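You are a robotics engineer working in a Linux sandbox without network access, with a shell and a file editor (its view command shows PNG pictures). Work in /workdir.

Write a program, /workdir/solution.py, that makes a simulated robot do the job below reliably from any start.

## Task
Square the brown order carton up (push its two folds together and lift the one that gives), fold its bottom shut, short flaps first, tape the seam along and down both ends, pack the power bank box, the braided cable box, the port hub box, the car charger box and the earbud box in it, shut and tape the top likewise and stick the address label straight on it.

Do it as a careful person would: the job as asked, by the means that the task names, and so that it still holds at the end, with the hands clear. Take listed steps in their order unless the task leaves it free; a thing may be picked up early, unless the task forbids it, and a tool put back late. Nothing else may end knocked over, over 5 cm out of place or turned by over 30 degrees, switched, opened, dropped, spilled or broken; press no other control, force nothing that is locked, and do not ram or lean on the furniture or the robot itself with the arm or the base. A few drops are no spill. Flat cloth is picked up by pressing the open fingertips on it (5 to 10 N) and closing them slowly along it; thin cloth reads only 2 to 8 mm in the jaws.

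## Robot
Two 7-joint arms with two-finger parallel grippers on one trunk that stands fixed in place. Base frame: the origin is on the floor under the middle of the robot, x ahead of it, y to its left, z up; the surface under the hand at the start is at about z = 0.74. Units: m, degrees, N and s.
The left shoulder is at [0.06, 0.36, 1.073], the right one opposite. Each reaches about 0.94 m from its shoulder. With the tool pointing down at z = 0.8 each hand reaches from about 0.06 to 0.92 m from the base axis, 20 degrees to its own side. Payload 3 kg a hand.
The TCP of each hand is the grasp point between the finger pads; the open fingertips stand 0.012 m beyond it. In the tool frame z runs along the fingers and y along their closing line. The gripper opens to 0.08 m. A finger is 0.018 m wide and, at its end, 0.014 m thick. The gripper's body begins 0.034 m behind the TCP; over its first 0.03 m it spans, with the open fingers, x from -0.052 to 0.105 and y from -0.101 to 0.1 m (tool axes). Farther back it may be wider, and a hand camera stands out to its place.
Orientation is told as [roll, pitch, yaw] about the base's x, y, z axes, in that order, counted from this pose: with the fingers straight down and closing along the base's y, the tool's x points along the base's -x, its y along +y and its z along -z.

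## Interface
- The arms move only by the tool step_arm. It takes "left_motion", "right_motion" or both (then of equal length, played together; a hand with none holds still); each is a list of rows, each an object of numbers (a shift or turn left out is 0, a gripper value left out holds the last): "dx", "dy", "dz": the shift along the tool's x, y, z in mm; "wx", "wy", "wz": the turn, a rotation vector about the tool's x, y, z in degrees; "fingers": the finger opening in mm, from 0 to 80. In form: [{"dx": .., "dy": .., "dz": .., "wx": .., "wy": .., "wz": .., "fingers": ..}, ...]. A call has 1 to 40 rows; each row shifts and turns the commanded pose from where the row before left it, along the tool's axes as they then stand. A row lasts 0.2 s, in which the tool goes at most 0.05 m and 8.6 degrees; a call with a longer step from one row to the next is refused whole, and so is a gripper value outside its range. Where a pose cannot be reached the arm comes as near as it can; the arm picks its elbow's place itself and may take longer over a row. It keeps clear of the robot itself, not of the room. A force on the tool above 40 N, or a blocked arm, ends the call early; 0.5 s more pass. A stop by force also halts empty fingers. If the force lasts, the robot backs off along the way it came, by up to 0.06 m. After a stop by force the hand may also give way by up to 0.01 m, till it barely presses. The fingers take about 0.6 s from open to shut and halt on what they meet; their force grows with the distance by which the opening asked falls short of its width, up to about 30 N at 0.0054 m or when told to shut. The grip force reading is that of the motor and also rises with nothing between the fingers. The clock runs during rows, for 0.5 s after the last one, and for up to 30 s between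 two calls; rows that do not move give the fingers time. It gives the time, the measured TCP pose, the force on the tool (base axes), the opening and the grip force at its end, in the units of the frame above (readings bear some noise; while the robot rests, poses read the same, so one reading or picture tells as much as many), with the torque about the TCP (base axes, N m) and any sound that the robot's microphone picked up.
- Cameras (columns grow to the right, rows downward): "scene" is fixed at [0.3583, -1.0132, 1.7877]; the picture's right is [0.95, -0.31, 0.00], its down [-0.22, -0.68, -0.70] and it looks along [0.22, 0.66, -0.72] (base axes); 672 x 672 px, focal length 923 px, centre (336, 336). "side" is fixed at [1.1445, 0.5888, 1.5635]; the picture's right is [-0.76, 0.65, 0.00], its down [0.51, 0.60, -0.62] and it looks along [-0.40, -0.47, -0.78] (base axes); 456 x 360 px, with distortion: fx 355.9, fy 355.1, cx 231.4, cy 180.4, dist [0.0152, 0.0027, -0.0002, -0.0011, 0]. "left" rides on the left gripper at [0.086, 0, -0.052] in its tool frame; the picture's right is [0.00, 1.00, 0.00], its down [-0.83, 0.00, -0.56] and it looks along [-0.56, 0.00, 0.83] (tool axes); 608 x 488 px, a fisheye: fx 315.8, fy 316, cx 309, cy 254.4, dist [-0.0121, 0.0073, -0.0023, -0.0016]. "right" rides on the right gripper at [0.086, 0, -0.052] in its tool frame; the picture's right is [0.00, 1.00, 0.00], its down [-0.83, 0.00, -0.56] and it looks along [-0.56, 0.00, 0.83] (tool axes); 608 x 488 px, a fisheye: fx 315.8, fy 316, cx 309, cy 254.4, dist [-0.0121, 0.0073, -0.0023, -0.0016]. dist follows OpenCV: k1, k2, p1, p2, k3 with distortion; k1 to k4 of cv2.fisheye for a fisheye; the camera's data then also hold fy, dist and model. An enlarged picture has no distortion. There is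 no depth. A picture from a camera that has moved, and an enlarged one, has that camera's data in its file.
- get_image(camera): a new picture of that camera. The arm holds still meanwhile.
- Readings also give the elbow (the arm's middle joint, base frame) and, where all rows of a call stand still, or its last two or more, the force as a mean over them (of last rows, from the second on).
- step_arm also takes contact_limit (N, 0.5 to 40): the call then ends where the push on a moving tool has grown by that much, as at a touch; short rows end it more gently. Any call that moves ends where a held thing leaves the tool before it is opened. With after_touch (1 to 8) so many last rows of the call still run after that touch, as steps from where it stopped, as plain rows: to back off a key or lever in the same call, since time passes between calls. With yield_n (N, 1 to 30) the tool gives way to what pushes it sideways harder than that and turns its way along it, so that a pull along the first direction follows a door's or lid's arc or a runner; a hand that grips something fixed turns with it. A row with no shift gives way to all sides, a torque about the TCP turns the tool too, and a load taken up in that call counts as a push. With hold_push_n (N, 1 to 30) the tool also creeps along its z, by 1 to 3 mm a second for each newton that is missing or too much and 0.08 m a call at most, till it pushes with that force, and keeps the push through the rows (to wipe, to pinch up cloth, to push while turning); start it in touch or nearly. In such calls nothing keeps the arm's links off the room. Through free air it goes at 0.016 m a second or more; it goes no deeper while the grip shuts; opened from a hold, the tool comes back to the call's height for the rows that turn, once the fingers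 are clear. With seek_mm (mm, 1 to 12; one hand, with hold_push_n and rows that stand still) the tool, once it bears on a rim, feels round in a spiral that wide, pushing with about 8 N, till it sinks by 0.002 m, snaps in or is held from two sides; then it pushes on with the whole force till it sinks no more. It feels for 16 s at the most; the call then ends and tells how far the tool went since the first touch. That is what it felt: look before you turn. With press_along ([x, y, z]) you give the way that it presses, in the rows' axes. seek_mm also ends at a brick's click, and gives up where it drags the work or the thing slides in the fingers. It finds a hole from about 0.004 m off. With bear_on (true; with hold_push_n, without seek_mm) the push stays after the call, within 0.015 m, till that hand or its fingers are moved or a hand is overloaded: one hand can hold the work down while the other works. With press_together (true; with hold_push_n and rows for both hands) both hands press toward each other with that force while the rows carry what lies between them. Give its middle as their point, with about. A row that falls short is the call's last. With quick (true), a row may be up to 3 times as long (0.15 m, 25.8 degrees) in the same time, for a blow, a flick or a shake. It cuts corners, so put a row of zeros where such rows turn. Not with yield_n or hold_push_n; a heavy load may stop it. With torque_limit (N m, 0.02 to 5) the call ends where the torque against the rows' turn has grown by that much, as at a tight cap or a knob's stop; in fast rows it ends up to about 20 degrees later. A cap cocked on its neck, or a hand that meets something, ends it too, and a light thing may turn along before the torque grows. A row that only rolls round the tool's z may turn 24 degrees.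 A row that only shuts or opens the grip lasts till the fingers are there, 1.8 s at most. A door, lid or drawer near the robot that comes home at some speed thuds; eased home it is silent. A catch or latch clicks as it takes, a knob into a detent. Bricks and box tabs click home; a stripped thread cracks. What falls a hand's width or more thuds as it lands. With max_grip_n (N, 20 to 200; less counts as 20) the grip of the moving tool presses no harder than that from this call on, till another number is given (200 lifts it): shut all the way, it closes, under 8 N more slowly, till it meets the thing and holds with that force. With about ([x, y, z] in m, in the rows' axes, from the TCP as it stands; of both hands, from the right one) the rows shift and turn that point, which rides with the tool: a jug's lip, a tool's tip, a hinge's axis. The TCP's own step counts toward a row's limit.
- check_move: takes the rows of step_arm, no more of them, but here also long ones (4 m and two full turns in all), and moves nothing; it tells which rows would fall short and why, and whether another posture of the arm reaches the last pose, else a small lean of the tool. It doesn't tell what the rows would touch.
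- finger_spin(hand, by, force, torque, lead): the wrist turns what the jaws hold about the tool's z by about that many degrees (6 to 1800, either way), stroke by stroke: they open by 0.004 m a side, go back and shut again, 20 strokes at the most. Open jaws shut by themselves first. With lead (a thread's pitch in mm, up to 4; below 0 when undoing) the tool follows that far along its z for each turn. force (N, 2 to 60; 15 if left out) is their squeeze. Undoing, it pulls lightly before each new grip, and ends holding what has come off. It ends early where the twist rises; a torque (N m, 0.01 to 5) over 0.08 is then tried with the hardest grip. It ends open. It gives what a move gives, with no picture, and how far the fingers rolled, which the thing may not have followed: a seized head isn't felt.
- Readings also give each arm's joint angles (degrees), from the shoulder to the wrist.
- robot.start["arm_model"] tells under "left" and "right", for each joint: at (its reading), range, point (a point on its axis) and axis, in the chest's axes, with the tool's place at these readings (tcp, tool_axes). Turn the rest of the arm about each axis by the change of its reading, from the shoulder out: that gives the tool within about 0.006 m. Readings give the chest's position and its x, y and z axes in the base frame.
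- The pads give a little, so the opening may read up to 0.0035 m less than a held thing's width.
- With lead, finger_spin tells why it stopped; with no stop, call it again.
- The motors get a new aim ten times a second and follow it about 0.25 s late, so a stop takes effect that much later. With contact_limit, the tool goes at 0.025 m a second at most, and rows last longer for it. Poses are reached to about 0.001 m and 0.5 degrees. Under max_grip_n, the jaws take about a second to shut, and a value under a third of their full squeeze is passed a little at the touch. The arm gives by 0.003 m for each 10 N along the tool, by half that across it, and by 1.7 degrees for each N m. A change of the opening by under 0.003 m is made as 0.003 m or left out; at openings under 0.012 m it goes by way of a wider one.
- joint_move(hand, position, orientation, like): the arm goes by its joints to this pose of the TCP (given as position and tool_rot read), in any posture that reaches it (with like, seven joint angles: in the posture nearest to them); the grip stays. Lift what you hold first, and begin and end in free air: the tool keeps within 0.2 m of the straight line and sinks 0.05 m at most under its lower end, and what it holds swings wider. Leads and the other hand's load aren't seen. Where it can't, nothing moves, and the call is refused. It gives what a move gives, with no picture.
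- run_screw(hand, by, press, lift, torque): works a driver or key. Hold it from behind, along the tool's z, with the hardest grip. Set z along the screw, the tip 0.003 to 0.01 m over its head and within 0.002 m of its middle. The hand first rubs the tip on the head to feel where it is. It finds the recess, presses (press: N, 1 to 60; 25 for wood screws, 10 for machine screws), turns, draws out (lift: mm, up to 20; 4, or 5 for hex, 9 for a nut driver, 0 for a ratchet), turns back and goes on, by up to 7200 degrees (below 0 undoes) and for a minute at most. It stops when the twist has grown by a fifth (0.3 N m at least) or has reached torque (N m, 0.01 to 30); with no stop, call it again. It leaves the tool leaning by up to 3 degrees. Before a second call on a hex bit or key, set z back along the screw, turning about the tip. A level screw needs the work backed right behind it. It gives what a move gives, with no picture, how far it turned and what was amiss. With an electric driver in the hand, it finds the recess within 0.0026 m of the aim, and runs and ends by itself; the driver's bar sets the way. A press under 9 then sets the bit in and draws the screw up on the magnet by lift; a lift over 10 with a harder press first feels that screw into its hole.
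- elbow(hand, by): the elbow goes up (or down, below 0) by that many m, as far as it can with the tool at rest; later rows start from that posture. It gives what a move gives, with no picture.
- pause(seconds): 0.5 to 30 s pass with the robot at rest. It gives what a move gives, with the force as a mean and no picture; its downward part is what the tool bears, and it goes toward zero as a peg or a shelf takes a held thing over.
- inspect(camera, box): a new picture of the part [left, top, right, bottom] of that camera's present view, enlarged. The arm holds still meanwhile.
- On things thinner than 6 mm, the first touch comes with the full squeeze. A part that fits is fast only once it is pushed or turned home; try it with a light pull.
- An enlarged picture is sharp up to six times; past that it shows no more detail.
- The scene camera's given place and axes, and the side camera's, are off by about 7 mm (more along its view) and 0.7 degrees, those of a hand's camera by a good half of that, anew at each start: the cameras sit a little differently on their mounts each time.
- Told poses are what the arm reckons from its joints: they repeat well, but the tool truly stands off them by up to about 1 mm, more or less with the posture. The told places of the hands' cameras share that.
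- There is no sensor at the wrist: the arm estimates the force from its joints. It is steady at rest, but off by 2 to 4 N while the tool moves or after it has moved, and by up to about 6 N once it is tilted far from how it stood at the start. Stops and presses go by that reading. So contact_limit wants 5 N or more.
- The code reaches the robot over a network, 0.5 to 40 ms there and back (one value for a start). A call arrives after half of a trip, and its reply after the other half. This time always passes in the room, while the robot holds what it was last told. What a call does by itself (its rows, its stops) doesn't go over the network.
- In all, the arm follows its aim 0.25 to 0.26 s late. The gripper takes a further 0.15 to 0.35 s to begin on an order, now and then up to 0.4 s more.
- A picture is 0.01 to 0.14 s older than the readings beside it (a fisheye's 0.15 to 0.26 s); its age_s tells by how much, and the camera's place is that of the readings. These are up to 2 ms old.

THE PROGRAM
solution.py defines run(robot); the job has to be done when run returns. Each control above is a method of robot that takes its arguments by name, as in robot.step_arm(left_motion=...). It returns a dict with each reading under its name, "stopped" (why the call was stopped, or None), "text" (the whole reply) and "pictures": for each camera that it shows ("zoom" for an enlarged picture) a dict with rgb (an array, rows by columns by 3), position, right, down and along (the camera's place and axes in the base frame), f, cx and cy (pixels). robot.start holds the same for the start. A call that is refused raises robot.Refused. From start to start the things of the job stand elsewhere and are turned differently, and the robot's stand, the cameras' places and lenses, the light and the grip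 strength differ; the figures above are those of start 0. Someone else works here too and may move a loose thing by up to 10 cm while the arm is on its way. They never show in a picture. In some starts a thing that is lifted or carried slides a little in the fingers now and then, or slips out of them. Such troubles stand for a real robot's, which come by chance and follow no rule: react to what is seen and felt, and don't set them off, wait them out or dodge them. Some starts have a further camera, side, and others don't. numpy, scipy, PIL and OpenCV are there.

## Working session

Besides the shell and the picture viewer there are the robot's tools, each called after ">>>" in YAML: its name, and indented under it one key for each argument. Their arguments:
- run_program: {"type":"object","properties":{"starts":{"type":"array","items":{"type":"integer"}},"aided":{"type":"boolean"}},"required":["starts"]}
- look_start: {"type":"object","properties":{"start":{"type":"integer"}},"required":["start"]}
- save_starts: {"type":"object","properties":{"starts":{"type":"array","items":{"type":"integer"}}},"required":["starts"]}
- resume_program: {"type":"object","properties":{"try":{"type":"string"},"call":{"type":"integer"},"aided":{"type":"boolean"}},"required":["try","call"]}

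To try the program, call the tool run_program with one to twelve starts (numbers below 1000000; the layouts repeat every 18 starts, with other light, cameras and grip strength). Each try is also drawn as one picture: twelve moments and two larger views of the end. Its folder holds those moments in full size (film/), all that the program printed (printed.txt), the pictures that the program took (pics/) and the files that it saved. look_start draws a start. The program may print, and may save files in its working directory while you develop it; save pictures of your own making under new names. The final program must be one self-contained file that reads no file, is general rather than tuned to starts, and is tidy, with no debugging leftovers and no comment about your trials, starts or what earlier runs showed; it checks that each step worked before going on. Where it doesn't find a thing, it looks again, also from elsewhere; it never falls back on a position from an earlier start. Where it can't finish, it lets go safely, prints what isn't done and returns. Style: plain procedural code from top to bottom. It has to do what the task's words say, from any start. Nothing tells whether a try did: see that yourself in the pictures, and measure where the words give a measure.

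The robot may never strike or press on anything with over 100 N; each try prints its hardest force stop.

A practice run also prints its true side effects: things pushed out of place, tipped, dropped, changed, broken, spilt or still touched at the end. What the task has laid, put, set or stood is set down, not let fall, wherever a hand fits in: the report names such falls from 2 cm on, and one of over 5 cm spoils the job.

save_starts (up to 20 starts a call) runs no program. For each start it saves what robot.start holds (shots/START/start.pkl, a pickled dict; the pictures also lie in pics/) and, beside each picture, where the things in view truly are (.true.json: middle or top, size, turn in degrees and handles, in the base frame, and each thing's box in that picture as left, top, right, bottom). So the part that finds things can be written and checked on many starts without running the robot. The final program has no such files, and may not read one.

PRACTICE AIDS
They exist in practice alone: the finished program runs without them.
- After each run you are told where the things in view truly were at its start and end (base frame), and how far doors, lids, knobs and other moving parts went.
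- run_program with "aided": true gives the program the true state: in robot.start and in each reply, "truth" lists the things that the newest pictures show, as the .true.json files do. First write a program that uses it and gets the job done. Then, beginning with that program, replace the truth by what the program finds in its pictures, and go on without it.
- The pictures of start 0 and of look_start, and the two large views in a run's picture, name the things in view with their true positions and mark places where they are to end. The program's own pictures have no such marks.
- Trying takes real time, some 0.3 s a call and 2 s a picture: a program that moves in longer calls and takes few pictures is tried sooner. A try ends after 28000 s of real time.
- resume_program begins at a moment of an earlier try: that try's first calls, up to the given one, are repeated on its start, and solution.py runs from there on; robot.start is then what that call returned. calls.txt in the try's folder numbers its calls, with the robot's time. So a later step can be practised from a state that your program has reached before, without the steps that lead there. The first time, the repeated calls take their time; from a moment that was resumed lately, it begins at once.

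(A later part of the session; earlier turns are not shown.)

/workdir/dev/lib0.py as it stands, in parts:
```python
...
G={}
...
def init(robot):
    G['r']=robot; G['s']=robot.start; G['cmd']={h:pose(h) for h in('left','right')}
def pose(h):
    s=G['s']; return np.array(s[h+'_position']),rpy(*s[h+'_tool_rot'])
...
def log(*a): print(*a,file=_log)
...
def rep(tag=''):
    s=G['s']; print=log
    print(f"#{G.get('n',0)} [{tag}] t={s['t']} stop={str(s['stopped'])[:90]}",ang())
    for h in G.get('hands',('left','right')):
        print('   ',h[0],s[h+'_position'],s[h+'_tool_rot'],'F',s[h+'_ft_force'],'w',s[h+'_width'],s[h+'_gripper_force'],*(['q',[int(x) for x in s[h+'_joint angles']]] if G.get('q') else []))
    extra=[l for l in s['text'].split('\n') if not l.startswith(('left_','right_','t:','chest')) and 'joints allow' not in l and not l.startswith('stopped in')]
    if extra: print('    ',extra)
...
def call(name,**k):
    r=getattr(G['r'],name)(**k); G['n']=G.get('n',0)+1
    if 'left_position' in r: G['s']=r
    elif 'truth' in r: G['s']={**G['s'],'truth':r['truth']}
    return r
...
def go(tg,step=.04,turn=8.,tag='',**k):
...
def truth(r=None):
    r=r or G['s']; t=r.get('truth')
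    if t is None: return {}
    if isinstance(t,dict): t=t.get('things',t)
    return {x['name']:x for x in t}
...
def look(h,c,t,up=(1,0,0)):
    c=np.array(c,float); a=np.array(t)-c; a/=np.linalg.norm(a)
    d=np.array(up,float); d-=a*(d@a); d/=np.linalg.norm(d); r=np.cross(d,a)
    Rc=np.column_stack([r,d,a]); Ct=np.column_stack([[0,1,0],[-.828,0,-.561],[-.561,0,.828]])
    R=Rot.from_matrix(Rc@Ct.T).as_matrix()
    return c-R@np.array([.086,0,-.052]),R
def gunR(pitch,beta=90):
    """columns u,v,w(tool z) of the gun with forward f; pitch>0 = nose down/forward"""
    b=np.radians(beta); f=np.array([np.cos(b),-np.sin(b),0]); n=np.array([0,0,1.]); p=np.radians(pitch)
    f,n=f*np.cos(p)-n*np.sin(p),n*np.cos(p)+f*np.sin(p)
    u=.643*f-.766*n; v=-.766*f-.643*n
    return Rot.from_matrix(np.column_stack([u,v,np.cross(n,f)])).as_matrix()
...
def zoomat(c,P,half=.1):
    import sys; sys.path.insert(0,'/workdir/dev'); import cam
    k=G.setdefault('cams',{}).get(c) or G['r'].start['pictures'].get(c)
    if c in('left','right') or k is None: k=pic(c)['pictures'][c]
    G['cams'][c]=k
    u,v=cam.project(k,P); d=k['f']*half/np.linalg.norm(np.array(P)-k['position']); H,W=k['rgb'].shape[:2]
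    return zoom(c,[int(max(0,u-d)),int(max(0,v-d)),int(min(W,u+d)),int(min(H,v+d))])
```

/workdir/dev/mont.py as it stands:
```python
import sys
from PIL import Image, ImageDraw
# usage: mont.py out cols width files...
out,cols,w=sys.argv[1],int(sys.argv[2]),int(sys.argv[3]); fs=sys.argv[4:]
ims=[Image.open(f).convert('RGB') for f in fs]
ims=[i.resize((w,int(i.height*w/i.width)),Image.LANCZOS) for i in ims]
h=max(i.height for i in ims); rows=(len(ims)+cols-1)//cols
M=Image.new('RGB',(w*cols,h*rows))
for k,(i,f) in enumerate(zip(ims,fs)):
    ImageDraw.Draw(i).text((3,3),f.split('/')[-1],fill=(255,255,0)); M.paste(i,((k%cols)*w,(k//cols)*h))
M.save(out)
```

View /workdir/start0/pics/000_scene.png

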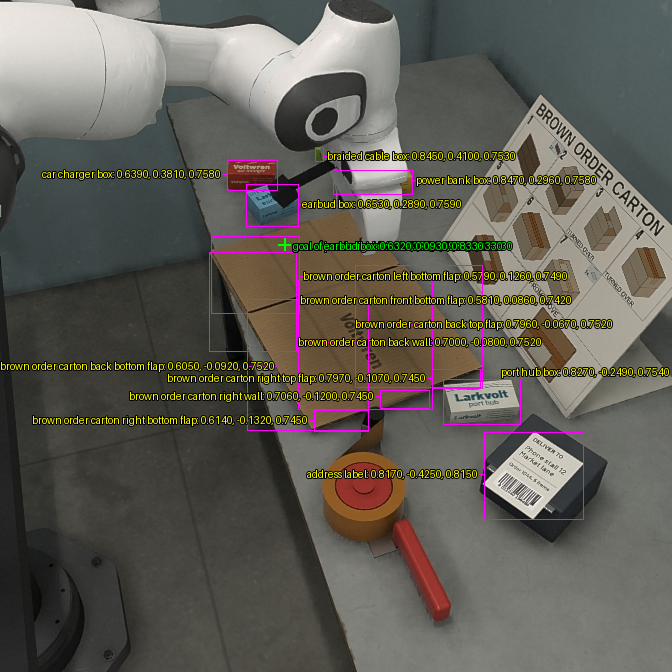

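```bash
cd /workdir; cat runs/013_start11/log.txt | tail -30; cat runs/013_start11/calls.txt; sh dev/last.sh p 3 3 600; cat dev/last.sh
```

```text
#1 [] t=3.1 stop=None bB=0.0 bT=0.0 bW=178.0 rB=-0.0 C=[0.73, 0.09, 0.742] y-90.0 t0
    r [0.6647, -0.4596, 0.8686] [0.2, 0.1, 92.0] F [-0.2, -2.6, 2.3] w 0.045 0.1 q [-7, 26, -2, 113, 1, 40, -102]
#2 [] t=4.4 stop=None bB=0.0 bT=0.0 bW=178.0 rB=-0.0 C=[0.73, 0.09, 0.742] y-90.0 t0
    r [0.665, -0.4596, 0.7999] [0.1, 0.2, 91.9] F [-1.1, 0.8, -0.6] w 0.045 0.0 q [-7, 34, -1, 112, 1, 32, -102]
#3 [] t=6.1 stop=stopped in row 6 (right hand): the force on the tool changed by as much as was asked; the  bB=0.0 bT=0.0 bW=178.0 rB=-0.0 C=[0.73, 0.09, 0.742] y-90.0 t0
    r [0.665, -0.4599, 0.7792] [0.0, 0.1, 91.9] F [-3.1, -1.0, 0.9] w 0.045 0.0 q [-8, 37, -1, 111, 1, 30, -102]
#4 [grip] t=7.7 stop=None bB=0.0 bT=0.0 bW=178.0 rB=-0.0 C=[0.73, 0.09, 0.742] y-90.0 t0
    r [0.6648, -0.4599, 0.7791] [0.0, 0.1, 91.9] F [-2.2, -1.0, 0.0] w 0.022 25.8 q [-8, 37, -1, 111, 1, 30, -102]
#5 [] t=9.8 stop=None bB=0.0 bW=178.0 rB=-0.0 C=[0.73, 0.09, 0.742] y-90.0 t0
    r [0.6646, -0.4586, 0.969] [-0.1, 0.6, 91.9] F [-0.5, -0.4, -3.0] w 0.022 26.1 q [-8, 17, 0, 111, 0, 51, -100]
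#6 [jm] t=16.1 stop=None bB=0.0 bT=0.0 bW=178.0 fT=0.0 lT=0.0 lW=2.0 rB=-0.0 C=[0.73, 0.09, 0.742] y-90.0 t0
    r [0.7541, -0.0537, 1.003] [89.8, 59.9, -45.2] F [0.0, -1.5, -2.2] w 0.022 26.0 q [9, 30, 11, 105, 144, 48, -11]
{'name': 'red tape gun', 'centre': [0.787, -0.072, 0.974], 'size': [0.307, 0.125, 0.058], 'yaw': -44.0, 'tilt': 90, 'foot_top_z': [0.81, 1.138], 'handles': [[0.743, -0.029, 1.046]]}
#8 [] t=19.4 stop=None bT=0.0 bW=178.0 fB=0.0 fT=0.0 lB=0.0 lT=0.0 lW=2.0 C=[0.73, 0.09, 0.742] y-90.0 t0
    r [0.7542, -0.054, 1.0033] [89.8, 60.0, -45.2] F [-0.7, -1.5, -2.3] w 0.022 26.2 q [9, 30, 11, 105, 144, 48, -11]
#11 [] t=20.6 stop=None bT=0.0 bW=178.0 fB=0.0 fT=0.0 lB=0.0 lT=0.0 lW=2.0 C=[0.73, 0.09, 0.742] y-90.0 t0
    r [0.7541, -0.0539, 0.9539] [89.9, 60.0, -45.0] F [-2.7, -0.4, -3.8] w 0.022 26.0 q [8, 36, 11, 104, 145, 52, -14]
#12 [] t=23.1 stop=stopped in row 10 (right hand): the force on the tool changed by as much as was asked; the bT=0.3 bW=178.0 fB=-0.0 fT=0.0 lB=0.0 lT=0.0 lW=2.0 C=[0.73, 0.09, 0.746] y-90.0 t2
    r [0.7542, -0.0535, 0.9401] [90.3, 59.4, -44.7] F [-1.9, -1.3, -2.1] w 0.022 25.8 q [9, 37, 11, 104, 145, 53, -15]
1 3.1 s step_arm
2 4.4 s step_arm
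3 6.1 s step_arm
4 7.7 s step_arm
5 9.8 s step_arm
6 16.1 s joint_move
7 16.1 s get_image
8 19.4 s step_arm
9 19.4 s get_image
10 19.4 s inspect
11 20.6 s step_arm
12 23.1 s step_arm
13 23.1 s get_image
14 23.1 s inspect
R=$(ls -d /workdir/runs/* | tail -1)
if [ "$1" = p ]; then shift; N=${1:-6}; python3 /workdir/dev/mont.py /workdir/v/a.png ${2:-3} ${3:-500} $(ls $R/pics/*.png | grep -v /000_ | tail -$N); else cat $R/log.txt; fi
```

View /workdir/v/a.png

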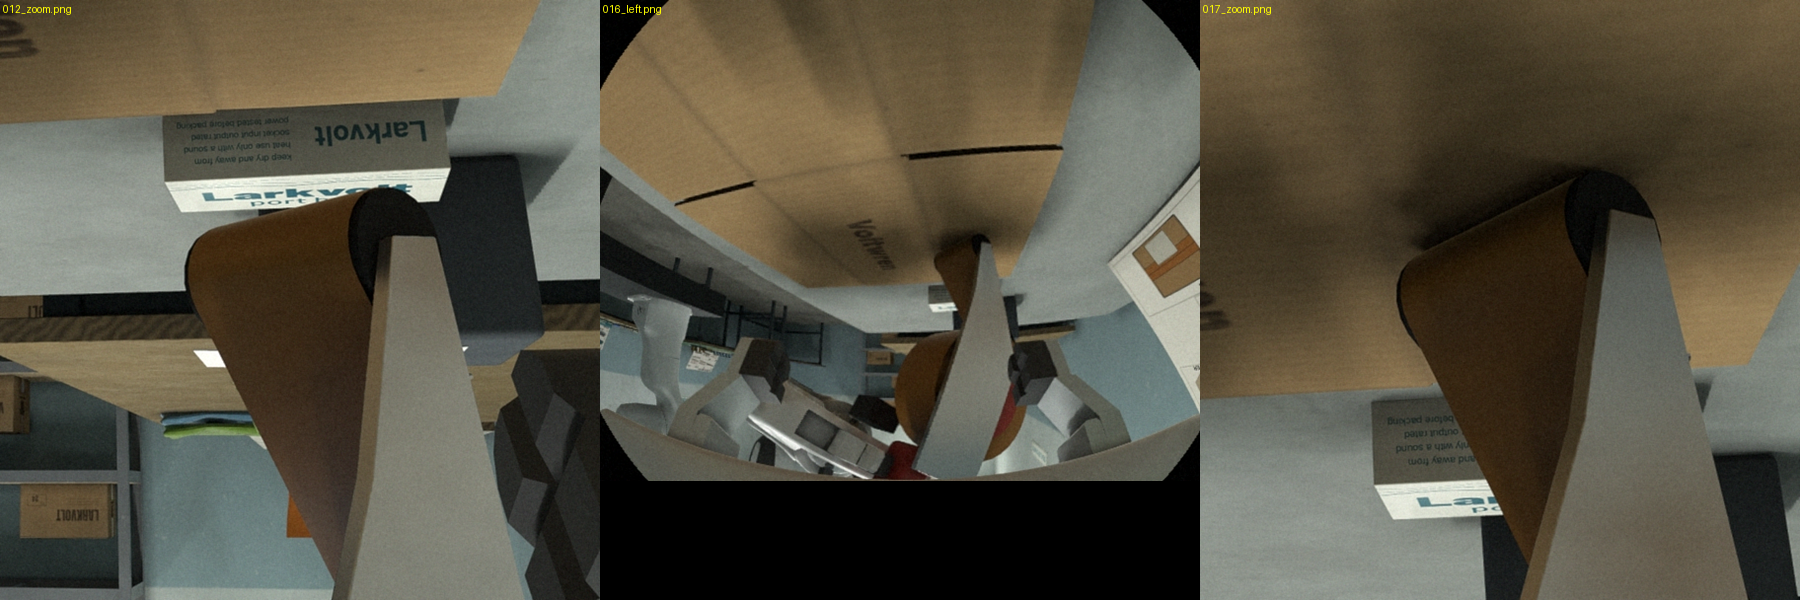

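```bash
cd /workdir; cat > dev/e1.py <<'EOF'
RO=np.array([.186,.032,0.010]); FL=np.diag([-1,-1,1.])
def gun(roller,pitch):
    R=gunR(pitch,45); return (np.array(roller)-R@RO,R@FL)
def run(robot):
    init(robot); G['hands']=['right']
    f=np.array([.707,-.707,0]); 
    p,R=pose('right'); S=p+R@FL@RO; log('roller',S)
    go({'left':look('left',[.62,-.20,.85],[.76,-.06,.77],(0,0,-1))}) if 0 else None
    go({'right':gun(S+[0,0,-.004],10)},step=.002)
    for d in (.01,.02,.04,.07,.10):
        go({'right':gun(S+[0,0,-.004]-f*d,10)},step=.005)
        log(truth().get('red tape gun'))
    zoomat('scene',S,.15)
    zoomat('left',S,.1)
    go({'right':gun(S+[0,0,.02]-f*.12,10)},step=.005)
    zoomat('scene',S,.15)
    zoomat('left',S,.1)
    log(list(truth()))
EOF
cat dev/lib0.py dev/e1.py > solution.py
```

```text
(no output)
```

>>> resume_program:
  try: "013_start11"
  call: 14
  aided: true

```text
start 11: the program ran to its end; ended at 33 s after 14 calls; force stops 0; side effects: order gun is still touched; picture: runs/014_start11/film.png
truly, at the start (base frame, m): brown order carton middle [0.73, 0.09, 0.742], turned -90.0 degrees; power bank box middle [0.825, 0.285, 0.758], turned 1.0 degrees; brown order carton inside top [0.685, 0.09, 0.833], turned -90.0 degrees; braided cable box middle [0.83, 0.372, 0.753], turned -1.0 degrees; port hub box middle [0.81, -0.28, 0.754], turned 1.0 degrees; car charger box middle [0.68, 0.372, 0.758], turned -2.0 degrees; earbud box middle [0.685, 0.285, 0.759], turned 2.0 degrees; address label middle [0.815, -0.405, 0.815], turned -90.0 degrees; brown order carton left bottom flap middle [0.638, 0.13, 0.749], turned to 0.0 degrees (shut 90.0, open 0.0); brown order carton back bottom flap middle [0.634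, -0.09, 0.752], turned to 0.0 degrees (shut 90.0, open 0.0); brown order carton right bottom flap middle [0.638, -0.13, 0.745], turned to -0.0 degrees (shut 90.0, open 0.0); brown order carton front bottom flap middle [0.634, 0.09, 0.742], turned to 0.0 degrees (shut 90.0, open 0.0); brown order carton back wall middle [0.73, -0.09, 0.752], turned to 178.0 degrees (shut 90.0, open 0.0); brown order carton left wall middle [0.73, 0.13, 0.749], turned to 2.0 degrees (shut 90.0, open 0.0); brown order carton back top flap middle [0.826, -0.09, 0.752], turned to 0.0 degrees (shut 90.0, open 0.0); red tape gun middle [0.646, -0.416, 0.769], turned 92.0 degrees
truly, at the end (base frame, m): brown order carton middle [0.73, 0.09, 0.742], turned -90.0 degrees; power bank box middle [0.825, 0.285, 0.758], turned 1.0 degrees; brown order carton inside top [0.685, 0.09, 0.833], turned -90.0 degrees; braided cable box middle [0.83, 0.372, 0.753], turned -1.0 degrees; port hub box middle [0.81, -0.28, 0.754], turned 1.0 degrees; car charger box middle [0.68, 0.372, 0.758], turned -2.0 degrees; earbud box middle [0.685, 0.285, 0.759], turned 2.0 degrees; address label middle [0.815, -0.405, 0.815], turned -90.0 degrees; red tape gun middle [0.704, 0.012, 0.933], turned -44.0 degrees; brown order carton front top flap middle [0.826, 0.09, 0.742], turned to 0.0 degrees (shut 90.0, open 0.0); brown order carton left top flap middle [0.822, 0.13, 0.749], turned to 0.0 degrees (shut 90.0, open 0.0); brown order carton left wall middle [0.73, 0.13, 0.749], turned to 2.0 degrees (shut 90.0, open 0.0); brown order carton front bottom flap middle [0.634, 0.09, 0.742], turned to 0.0 degrees (shut 90.0, open 0.0); brown order carton left bottom flap middle [0.638, 0.13, 0.749], turned to 0.0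 degrees (shut 90.0, open 0.0); brown order carton back top flap middle [0.826, -0.09, 0.752], turned to 0.3 degrees (shut 90.0, open 0.0); brown order carton back wall middle [0.73, -0.09, 0.752], turned to 178.0 degrees (shut 90.0, open 0.0)
truly, parts that move: brown order carton left bottom flap turns from 90 (shut) to 0 (open) degrees: 0 at the start, 0 to 0 on the way, 0 at the end; brown order carton back bottom flap turns from 90 (shut) to 0 (open) degrees: 0 at the start, 0 to 0 on the way, 0 at the end; brown order carton right bottom flap turns from 90 (shut) to 0 (open) degrees: -0 at the start, -0 to -0 on the way, -0 at the end; brown order carton front bottom flap turns from 90 (shut) to 0 (open) degrees: 0 at the start, 0 to 0 on the way, 0 at the end; brown order carton back wall turns from 90 (shut) to 0 (open) degrees: 178 at the start, 178 to 178 on the way, 178 at the end; brown order carton left wall turns from 90 (shut) to 0 (open) degrees: 2 at the start, 2 to 2 on the way, 2 at the end; brown order carton back top flap turns from 90 (shut) to 0 (open) degrees: 0 at the start, 0 to 0.3 on the way, 0.3 at the end; brown order carton front top flap turns from 90 (shut) to 0 (open) degrees: 0 at the start, 0 to 0 on the way, 0 at the end
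```

```bash
cd /workdir; sh dev/last.sh; sh dev/last.sh p 6 3 600
```

```text
roller [ 0.809  -0.0935  0.7636]
#1 [] t=24.0 stop=None bT=0.3 bW=178.0 fB=-0.0 fT=0.0 lB=0.0 lT=0.0 lW=2.0 C=[0.73, 0.09, 0.746] y-90.0 t2
    r [0.7556, -0.0545, 0.9401] [90.4, 59.7, -44.7] F [-2.2, -1.7, 2.9] w 0.022 25.9
#2 [] t=24.9 stop=None bT=0.3 bW=178.0 fB=-0.0 fT=0.0 lB=0.0 lT=0.0 lW=2.0 C=[0.73, 0.09, 0.746] y-90.0 t2
    r [0.7497, -0.0475, 0.9397] [90.5, 59.3, -44.7] F [0.0, -2.3, 2.0] w 0.022 26.1
{'name': 'red tape gun', 'centre': [0.784, -0.066, 0.911], 'size': [0.307, 0.125, 0.058], 'yaw': -44.0, 'tilt': 91, 'foot_top_z': [0.747, 1.075], 'handles': [[0.739, -0.023, 0.983]]}
#3 [] t=25.8 stop=None bT=0.3 bW=178.0 fB=-0.0 fT=0.0 lB=0.0 lT=0.0 lW=2.0 C=[0.73, 0.09, 0.746] y-90.0 t2
    r [0.742, -0.0405, 0.9396] [90.6, 59.1, -44.6] F [0.1, -1.3, 4.3] w 0.022 26.1
{'name': 'red tape gun', 'centre': [0.776, -0.059, 0.911], 'size': [0.307, 0.125, 0.058], 'yaw': -44.0, 'tilt': 91, 'foot_top_z': [0.747, 1.075], 'handles': [[0.731, -0.016, 0.983]]}
#4 [] t=27.1 stop=None bT=0.3 bW=178.0 fB=-0.0 fT=0.0 lB=0.0 lT=0.0 lW=2.0 C=[0.73, 0.09, 0.746] y-90.0 t2
    r [0.7283, -0.027, 0.9399] [90.7, 59.0, -44.5] F [0.7, -2.0, 4.6] w 0.022 26.3
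{'name': 'red tape gun', 'centre': [0.762, -0.046, 0.912], 'size': [0.307, 0.125, 0.058], 'yaw': -44.0, 'tilt': 91, 'foot_top_z': [0.748, 1.076], 'handles': [[0.717, -0.002, 0.983]]}
#5 [] t=28.8 stop=None bT=0.3 bW=178.0 fB=-0.0 fT=0.0 lB=0.0 lT=0.0 lW=2.0 C=[0.73, 0.09, 0.744] y-90.0 t1
    r [0.7072, -0.0056, 0.941] [90.4, 59.1, -44.7] F [-0.1, -2.6, 4.3] w 0.022 25.5
{'name': 'red tape gun', 'centre': [0.741, -0.024, 0.913], 'size': [0.307, 0.125, 0.058], 'yaw': -44.0, 'tilt': 91, 'foot_top_z': [0.749, 1.077], 'handles': [[0.696, 0.019, 0.984]]}
#6 [] t=30.5 stop=None bT=0.3 bW=178.0 fB=0.0 fT=0.0 lB=0.0 lT=0.0 lW=2.0 C=[0.73, 0.09, 0.742] y-90.0 t0
    r [0.686, 0.0158, 0.9413] [90.1, 59.1, -44.9] F [-1.1, -2.5, 5.3] w 0.022 26.0
{'name': 'red tape gun', 'centre': [0.72, -0.003, 0.913], 'size': [0.307, 0.125, 0.058], 'yaw': -44.0, 'tilt': 90, 'foot_top_z': [0.749, 1.077], 'handles': [[0.675, 0.041, 0.984]]}
#11 [] t=32.5 stop=None bT=0.3 bW=178.0 fB=0.0 fT=0.0 lB=0.0 lT=0.0 lW=2.0 C=[0.73, 0.09, 0.742] y-90.0 t0
    r [0.6705, 0.0303, 0.962] [89.6, 60.5, -45.3] F [-1.4, -1.5, -4.6] w 0.022 26.2
['brown order carton', 'power bank box', 'brown order carton inside', 'braided cable box', 'port hub box', 'car charger box', 'earbud box', 'address label', 'red tape gun', 'brown order carton front top flap', 'brown order carton left top flap', 'brown order carton left wall', 'brown order carton front bottom flap', 'brown order carton left bottom flap', 'brown order carton back top flap', 'brown order carton back wall']
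```

View /workdir/v/a.png

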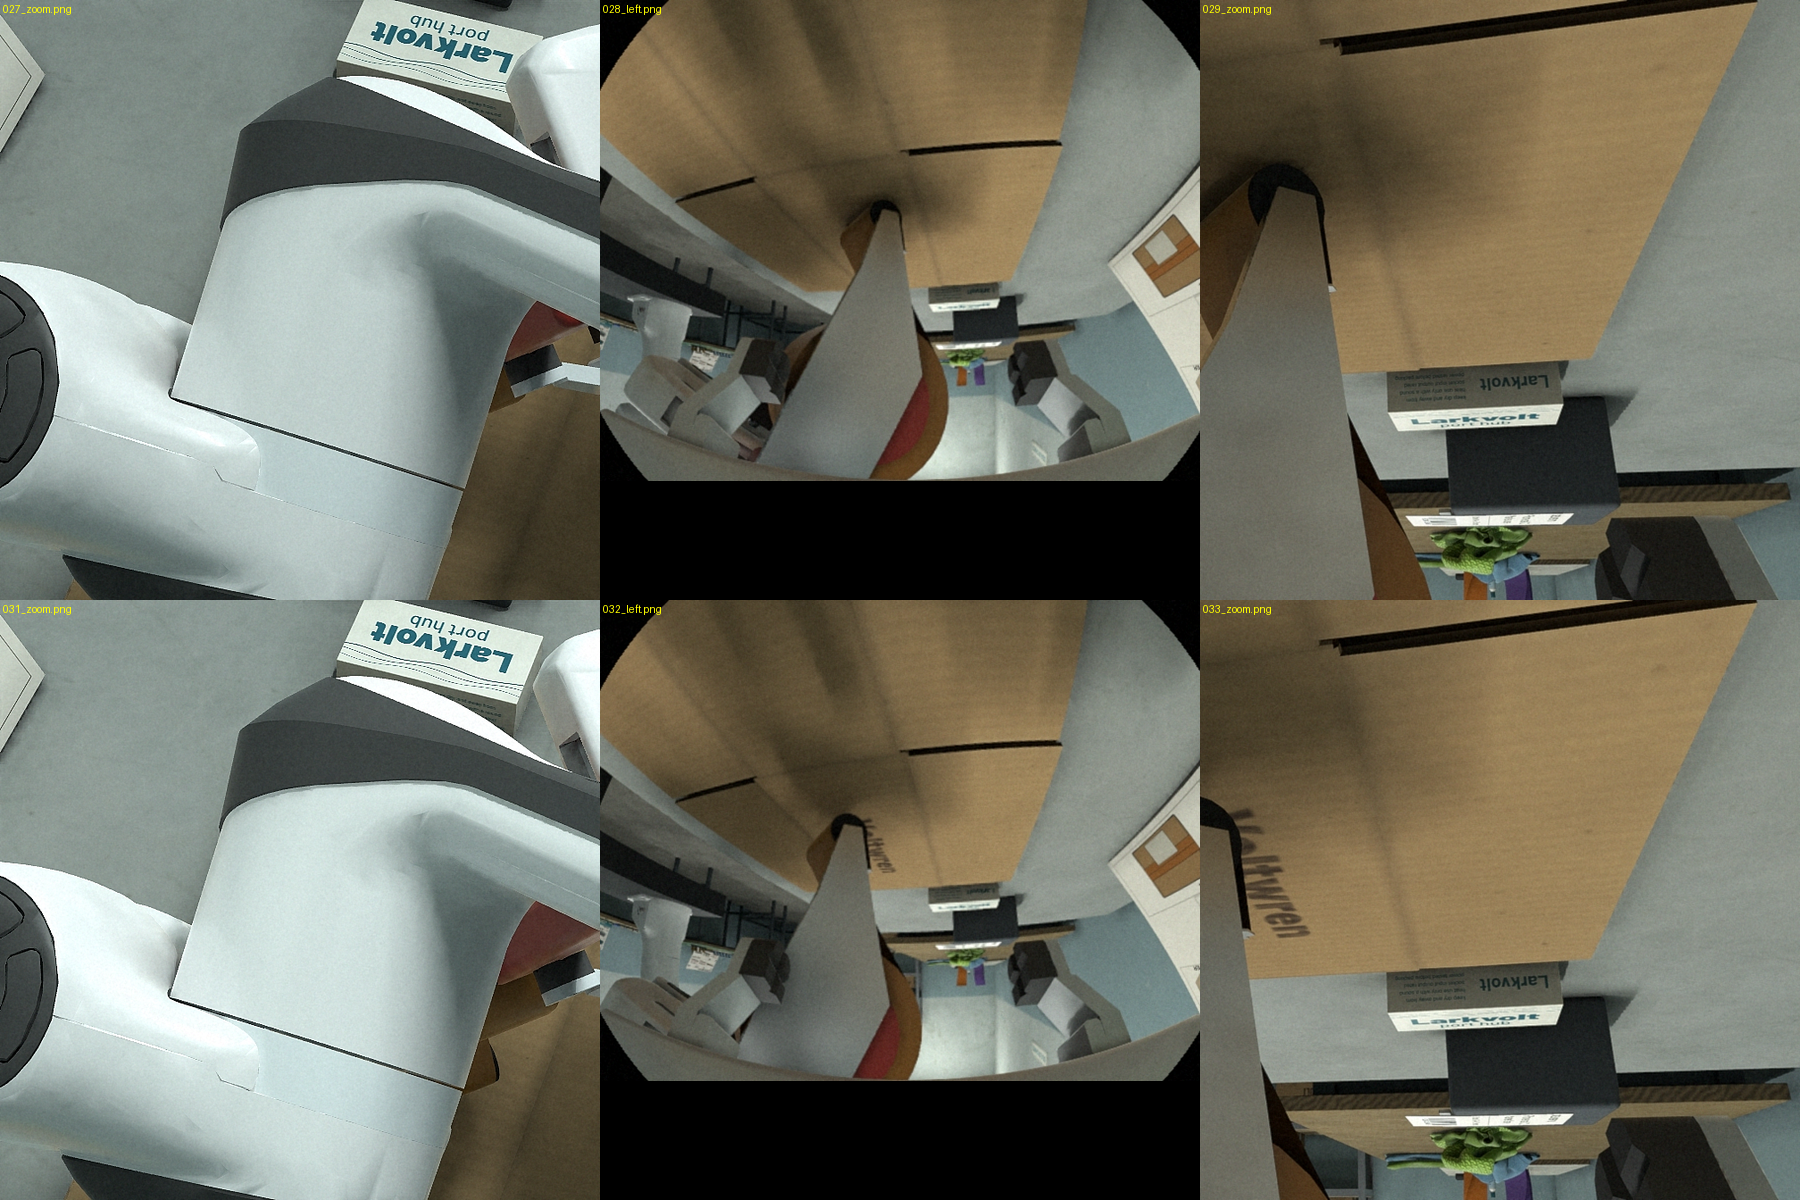

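```bash
cd /workdir; cat > dev/e1.py <<'EOF'
RO=np.array([.186,.032,0.010]); FL=np.diag([-1,-1,1.])
def gun(roller,pitch):
    R=gunR(pitch,45); return (np.array(roller)-R@RO,R@FL)
def run(robot):
    init(robot); G['hands']=['right']
    f=np.array([.707,-.707,0]); 
    p,R=pose('right'); S=p+R@FL@RO; log('roller',S)
    go({'right':gun(S+[0,0,-.010],10)},step=.002)
    call('pause',seconds=1); rep()
    for d in (.01,.04,.07):
        go({'right':gun(S+[0,0,-.010]-f*d,10)},step=.005)
    zoomat('left',S,.1)
    go({'right':gun(S+[0,0,.02]-f*.07,10)},step=.005)
    go({'right':gun(S+[0,0,.02],40)},step=.02)
    go({'right':gun(S+[0,0,-.010],40)},step=.004)
    for d in (.01,.04,.07):
        go({'right':gun(S+[0,0,-.010]-f*d,40)},step=.005)
    zoomat('left',S,.1)
    go({'right':gun(S+[0,0,.02]-f*.07,40)},step=.005)
    go({'right':gun(S+[0,0,.02],-15)},step=.02)
    go({'right':gun(S+[0,0,-.010],-15)},step=.004)
    for d in (.01,.04,.07):
        go({'right':gun(S+[0,0,-.010]-f*d,-15)},step=.005)
    zoomat('left',S,.1)
EOF
cat dev/lib0.py dev/e1.py > solution.py
```

```text
(no output)
```

>>> resume_program:
  try: "013_start11"
  call: 14
  aided: true

```text
start 11: the program ran to its end; ended at 51 s after 23 calls; force stops 0; side effects: order gun is still touched; picture: runs/015_start11/film.png
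truly, at the start (base frame, m): brown order carton middle [0.73, 0.09, 0.742], turned -90.0 degrees; power bank box middle [0.825, 0.285, 0.758], turned 1.0 degrees; brown order carton inside top [0.685, 0.09, 0.833], turned -90.0 degrees; braided cable box middle [0.83, 0.372, 0.753], turned -1.0 degrees; port hub box middle [0.81, -0.28, 0.754], turned 1.0 degrees; car charger box middle [0.68, 0.372, 0.758], turned -2.0 degrees; earbud box middle [0.685, 0.285, 0.759], turned 2.0 degrees; address label middle [0.815, -0.405, 0.815], turned -90.0 degrees; brown order carton left bottom flap middle [0.638, 0.13, 0.749], turned to 0.0 degrees (shut 90.0, open 0.0); brown order carton back bottom flap middle [0.634, -0.09, 0.752], turned to 0.0 degrees (shut 90.0, open 0.0); brown order carton right bottom flap middle [0.638, -0.13, 0.745], turned to -0.0 degrees (shut 90.0, open 0.0); brown order carton front bottom flap middle [0.634, 0.09, 0.742], turned to 0.0 degrees (shut 90.0, open 0.0); brown order carton back wall middle [0.73, -0.09, 0.752], turned to 178.0 degrees (shut 90.0, open 0.0); brown order carton left wall middle [0.73, 0.13, 0.749], turned to 2.0 degrees (shut 90.0, open 0.0); brown order carton back top flap middle [0.826, -0.09, 0.752], turned to 0.0 degrees (shut 90.0, open 0.0); red tape gun middle [0.646, -0.416, 0.769], turned 92.0 degrees
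truly, at the end (base frame, m): brown order carton middle [0.73, 0.09, 0.743], turned -90.0 degrees; power bank box middle [0.825, 0.285, 0.758], turned 1.0 degrees; brown order carton inside top [0.685, 0.089, 0.835], turned -90.0 degrees; braided cable box middle [0.83, 0.372, 0.753], turned -1.0 degrees; port hub box middle [0.81, -0.28, 0.754], turned 1.0 degrees; car charger box middle [0.68, 0.372, 0.758], turned -2.0 degrees; earbud box middle [0.685, 0.285, 0.759], turned 2.0 degrees; address label middle [0.815, -0.405, 0.815], turned -90.0 degrees; red tape gun middle [0.698, 0.018, 0.882], turned -45.0 degrees; brown order carton front top flap middle [0.826, 0.09, 0.743], turned to 0.0 degrees (shut 90.0, open 0.0); brown order carton left top flap middle [0.822, 0.13, 0.751], turned to 0.0 degrees (shut 90.0, open 0.0); brown order carton left wall middle [0.73, 0.13, 0.751], turned to 2.0 degrees (shut 90.0, open 0.0); brown order carton front bottom flap middle [0.634, 0.09, 0.743], turned to -0.0 degrees (shut 90.0, open 0.0); brown order carton left bottom flap middle [0.638, 0.13, 0.751], turned to 0.0 degrees (shut 90.0, open 0.0); brown order carton back bottom flap middle [0.634, -0.09, 0.751], turned to 0.0 degrees (shut 90.0, open 0.0); brown order carton back wall middle [0.73, -0.09, 0.751], turned to 178.0 degrees (shut 90.0, open 0.0)
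truly, parts that move: brown order carton left bottom flap turns from 90 (shut) to 0 (open) degrees: 0 at the start, 0 to 0 on the way, 0 at the end; brown order carton back bottom flap turns from 90 (shut) to 0 (open) degrees: 0 at the start, 0 to 0 on the way, 0 at the end; brown order carton right bottom flap turns from 90 (shut) to 0 (open) degrees: -0 at the start, -0 to -0 on the way, -0 at the end; brown order carton front bottom flap turns from 90 (shut) to 0 (open) degrees: 0 at the start, 0 to 0 on the way, -0 at the end; brown order carton back wall turns from 90 (shut) to 0 (open) degrees: 178 at the start, 178 to 178 on the way, 178 at the end; brown order carton left wall turns from 90 (shut) to 0 (open) degrees: 2 at the start, 2 to 2 on the way, 2 at the end; brown order carton back top flap turns from 90 (shut) to 0 (open) degrees: 0 at the start, 0 to 0.4 on the way, 0.3 at the end; brown order carton front top flap turns from 90 (shut) to 0 (open) degrees: 0 at the start, 0 to 0 on the way, 0 at the end
```

```bash
cd /workdir; sh dev/last.sh | cut -c1-150; sh dev/last.sh p 6 3 500
```

```text
roller [ 0.8091 -0.0935  0.7636]
#1 [] t=24.6 stop=None bT=0.4 bW=178.0 fB=-0.0 fT=0.0 lB=0.0 lT=0.0 lW=2.0 C=[0.73, 0.09, 0.746] y-90.0 t2
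    r [0.7557, -0.0534, 0.9384] [91.1, 58.7, -44.0] F [-3.2, -1.9, 8.8] w 0.022 26.2
#2 [] t=26.1 stop=None bT=0.4 bW=178.0 fB=-0.0 fT=0.0 lB=0.0 lT=0.0 lW=2.0 C=[0.73, 0.09, 0.746] y-90.0 t2
    r [0.7556, -0.0534, 0.9383] [91.1, 58.7, -44.0] F [-3.3, -1.8, 8.9] w 0.022 25.1
#3 [] t=27.0 stop=None bT=0.4 bW=178.0 fB=-0.0 fT=0.0 lB=0.0 lT=0.0 lW=2.0 C=[0.73, 0.09, 0.746] y-90.0 t2
    r [0.7499, -0.048, 0.9358] [91.0, 58.4, -44.2] F [0.4, -2.1, 6.4] w 0.0223 25.8
#4 [] t=28.7 stop=None bT=0.3 bW=178.0 fB=-0.0 fT=0.0 lB=0.0 lT=0.0 lW=2.0 C=[0.73, 0.09, 0.746] y-90.0 t2
    r [0.7281, -0.0266, 0.9363] [90.8, 58.7, -44.4] F [-0.5, -3.8, 5.4] w 0.0227 26.7
#5 [] t=30.4 stop=None bT=0.3 bW=178.0 fB=-0.0 fT=0.0 lB=0.0 lT=0.0 lW=2.0 C=[0.73, 0.09, 0.745] y-90.0 t2
    r [0.7082, -0.0063, 0.9366] [90.8, 58.6, -44.4] F [-1.8, -3.5, 6.7] w 0.0227 25.8
#8 [] t=32.2 stop=None bT=0.3 bW=178.0 fB=-0.0 fT=0.0 lB=0.0 lT=0.0 lW=2.0 C=[0.73, 0.09, 0.742] y-90.0 t0
    r [0.7065, -0.0054, 0.9606] [89.6, 60.4, -45.3] F [-0.4, -2.0, -5.6] w 0.022 25.4
#9 [] t=34.5 stop=None bT=0.3 bW=178.0 fB=-0.0 fT=0.0 lB=0.0 lT=0.0 lW=2.0 C=[0.73, 0.09, 0.742] y-90.0 t0
    r [0.825, -0.1236, 0.9687] [2.4, 89.7, -132.7] F [-1.1, -0.9, -3.4] w 0.022 26.0
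#10 [] t=36.6 stop=None bT=0.4 bW=178.0 fB=-0.0 fT=0.0 lB=0.0 lT=0.0 lW=2.0 C=[0.73, 0.09, 0.746] y-90.0 t2
    r [0.8259, -0.1246, 0.9476] [-109.9, 89.0, 115.0] F [-2.8, -2.6, 11.4] w 0.022 26.2
#11 [] t=37.5 stop=None bT=0.4 bW=178.0 fB=-0.0 fT=0.0 lB=0.0 lT=0.0 lW=2.0 C=[0.73, 0.09, 0.746] y-90.0 t2
    r [0.8197, -0.1172, 0.9479] [-135.4, 89.0, 89.3] F [0.1, -2.1, 11.5] w 0.022 25.6
#12 [] t=39.2 stop=None bT=0.3 bW=178.0 fB=-0.0 fT=0.0 lB=0.0 lT=0.0 lW=2.0 C=[0.73, 0.09, 0.746] y-90.0 t2
    r [0.7982, -0.0965, 0.9491] [-142.4, 88.9, 82.3] F [0.4, -1.3, 13.8] w 0.022 26.3
#13 [] t=40.9 stop=None bT=0.3 bW=178.0 fB=-0.0 fT=0.0 lB=0.0 lT=0.0 lW=2.0 C=[0.73, 0.09, 0.744] y-90.0 t1
    r [0.778, -0.0748, 0.9496] [-130.8, 88.9, 94.0] F [1.7, -3.3, 14.4] w 0.022 25.9
#16 [] t=42.7 stop=None bT=0.3 bW=178.0 fB=-0.0 fT=0.0 lB=0.0 lT=0.0 lW=2.0 C=[0.73, 0.09, 0.742] y-90.0 t0
    r [0.7751, -0.0745, 0.9695] [-64.5, 89.4, 160.4] F [-2.7, -1.2, -3.1] w 0.022 25.7
#17 [] t=44.6 stop=None bB=0.0 bW=178.0 fB=-0.0 fT=0.0 lB=0.0 lT=0.0 lW=2.0 C=[0.73, 0.09, 0.742] y-90.0 t0
    r [0.7073, -0.0066, 0.9164] [89.8, 36.3, -45.1] F [-1.7, 0.0, -4.0] w 0.022 25.8
#18 [] t=46.7 stop=None bB=0.0 bW=178.0 fB=-0.0 fT=0.0 lB=0.0 lT=0.0 lW=2.0 C=[0.73, 0.09, 0.746] y-90.0 t2
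    r [0.708, -0.0067, 0.8903] [90.4, 33.7, -44.7] F [-1.9, -0.4, 4.2] w 0.0223 25.9
#19 [] t=47.6 stop=None bB=0.0 bW=178.0 fB=-0.0 fT=0.0 lB=0.0 lT=0.0 lW=2.0 C=[0.73, 0.09, 0.746] y-90.0 t2
    r [0.7017, 0.0, 0.8894] [90.3, 33.6, -44.9] F [-0.7, -2.5, 2.6] w 0.0223 25.6
#20 [] t=49.3 stop=None bB=0.0 bW=178.0 fB=-0.0 fT=0.0 lB=0.0 lT=0.0 lW=2.0 C=[0.73, 0.09, 0.746] y-90.0 t2
    r [0.6792, 0.0218, 0.8895] [90.3, 33.7, -44.9] F [-1.0, -0.9, 2.8] w 0.0223 25.8
#21 [] t=51.0 stop=None bB=0.0 bW=178.0 fB=-0.0 fT=0.0 lB=0.0 lT=0.0 lW=2.0 C=[0.73, 0.09, 0.743] y-90.0 t1
    r [0.6583, 0.0431, 0.8897] [90.3, 33.6, -44.9] F [0.5, -1.9, 3.0] w 0.0223 26.4
```

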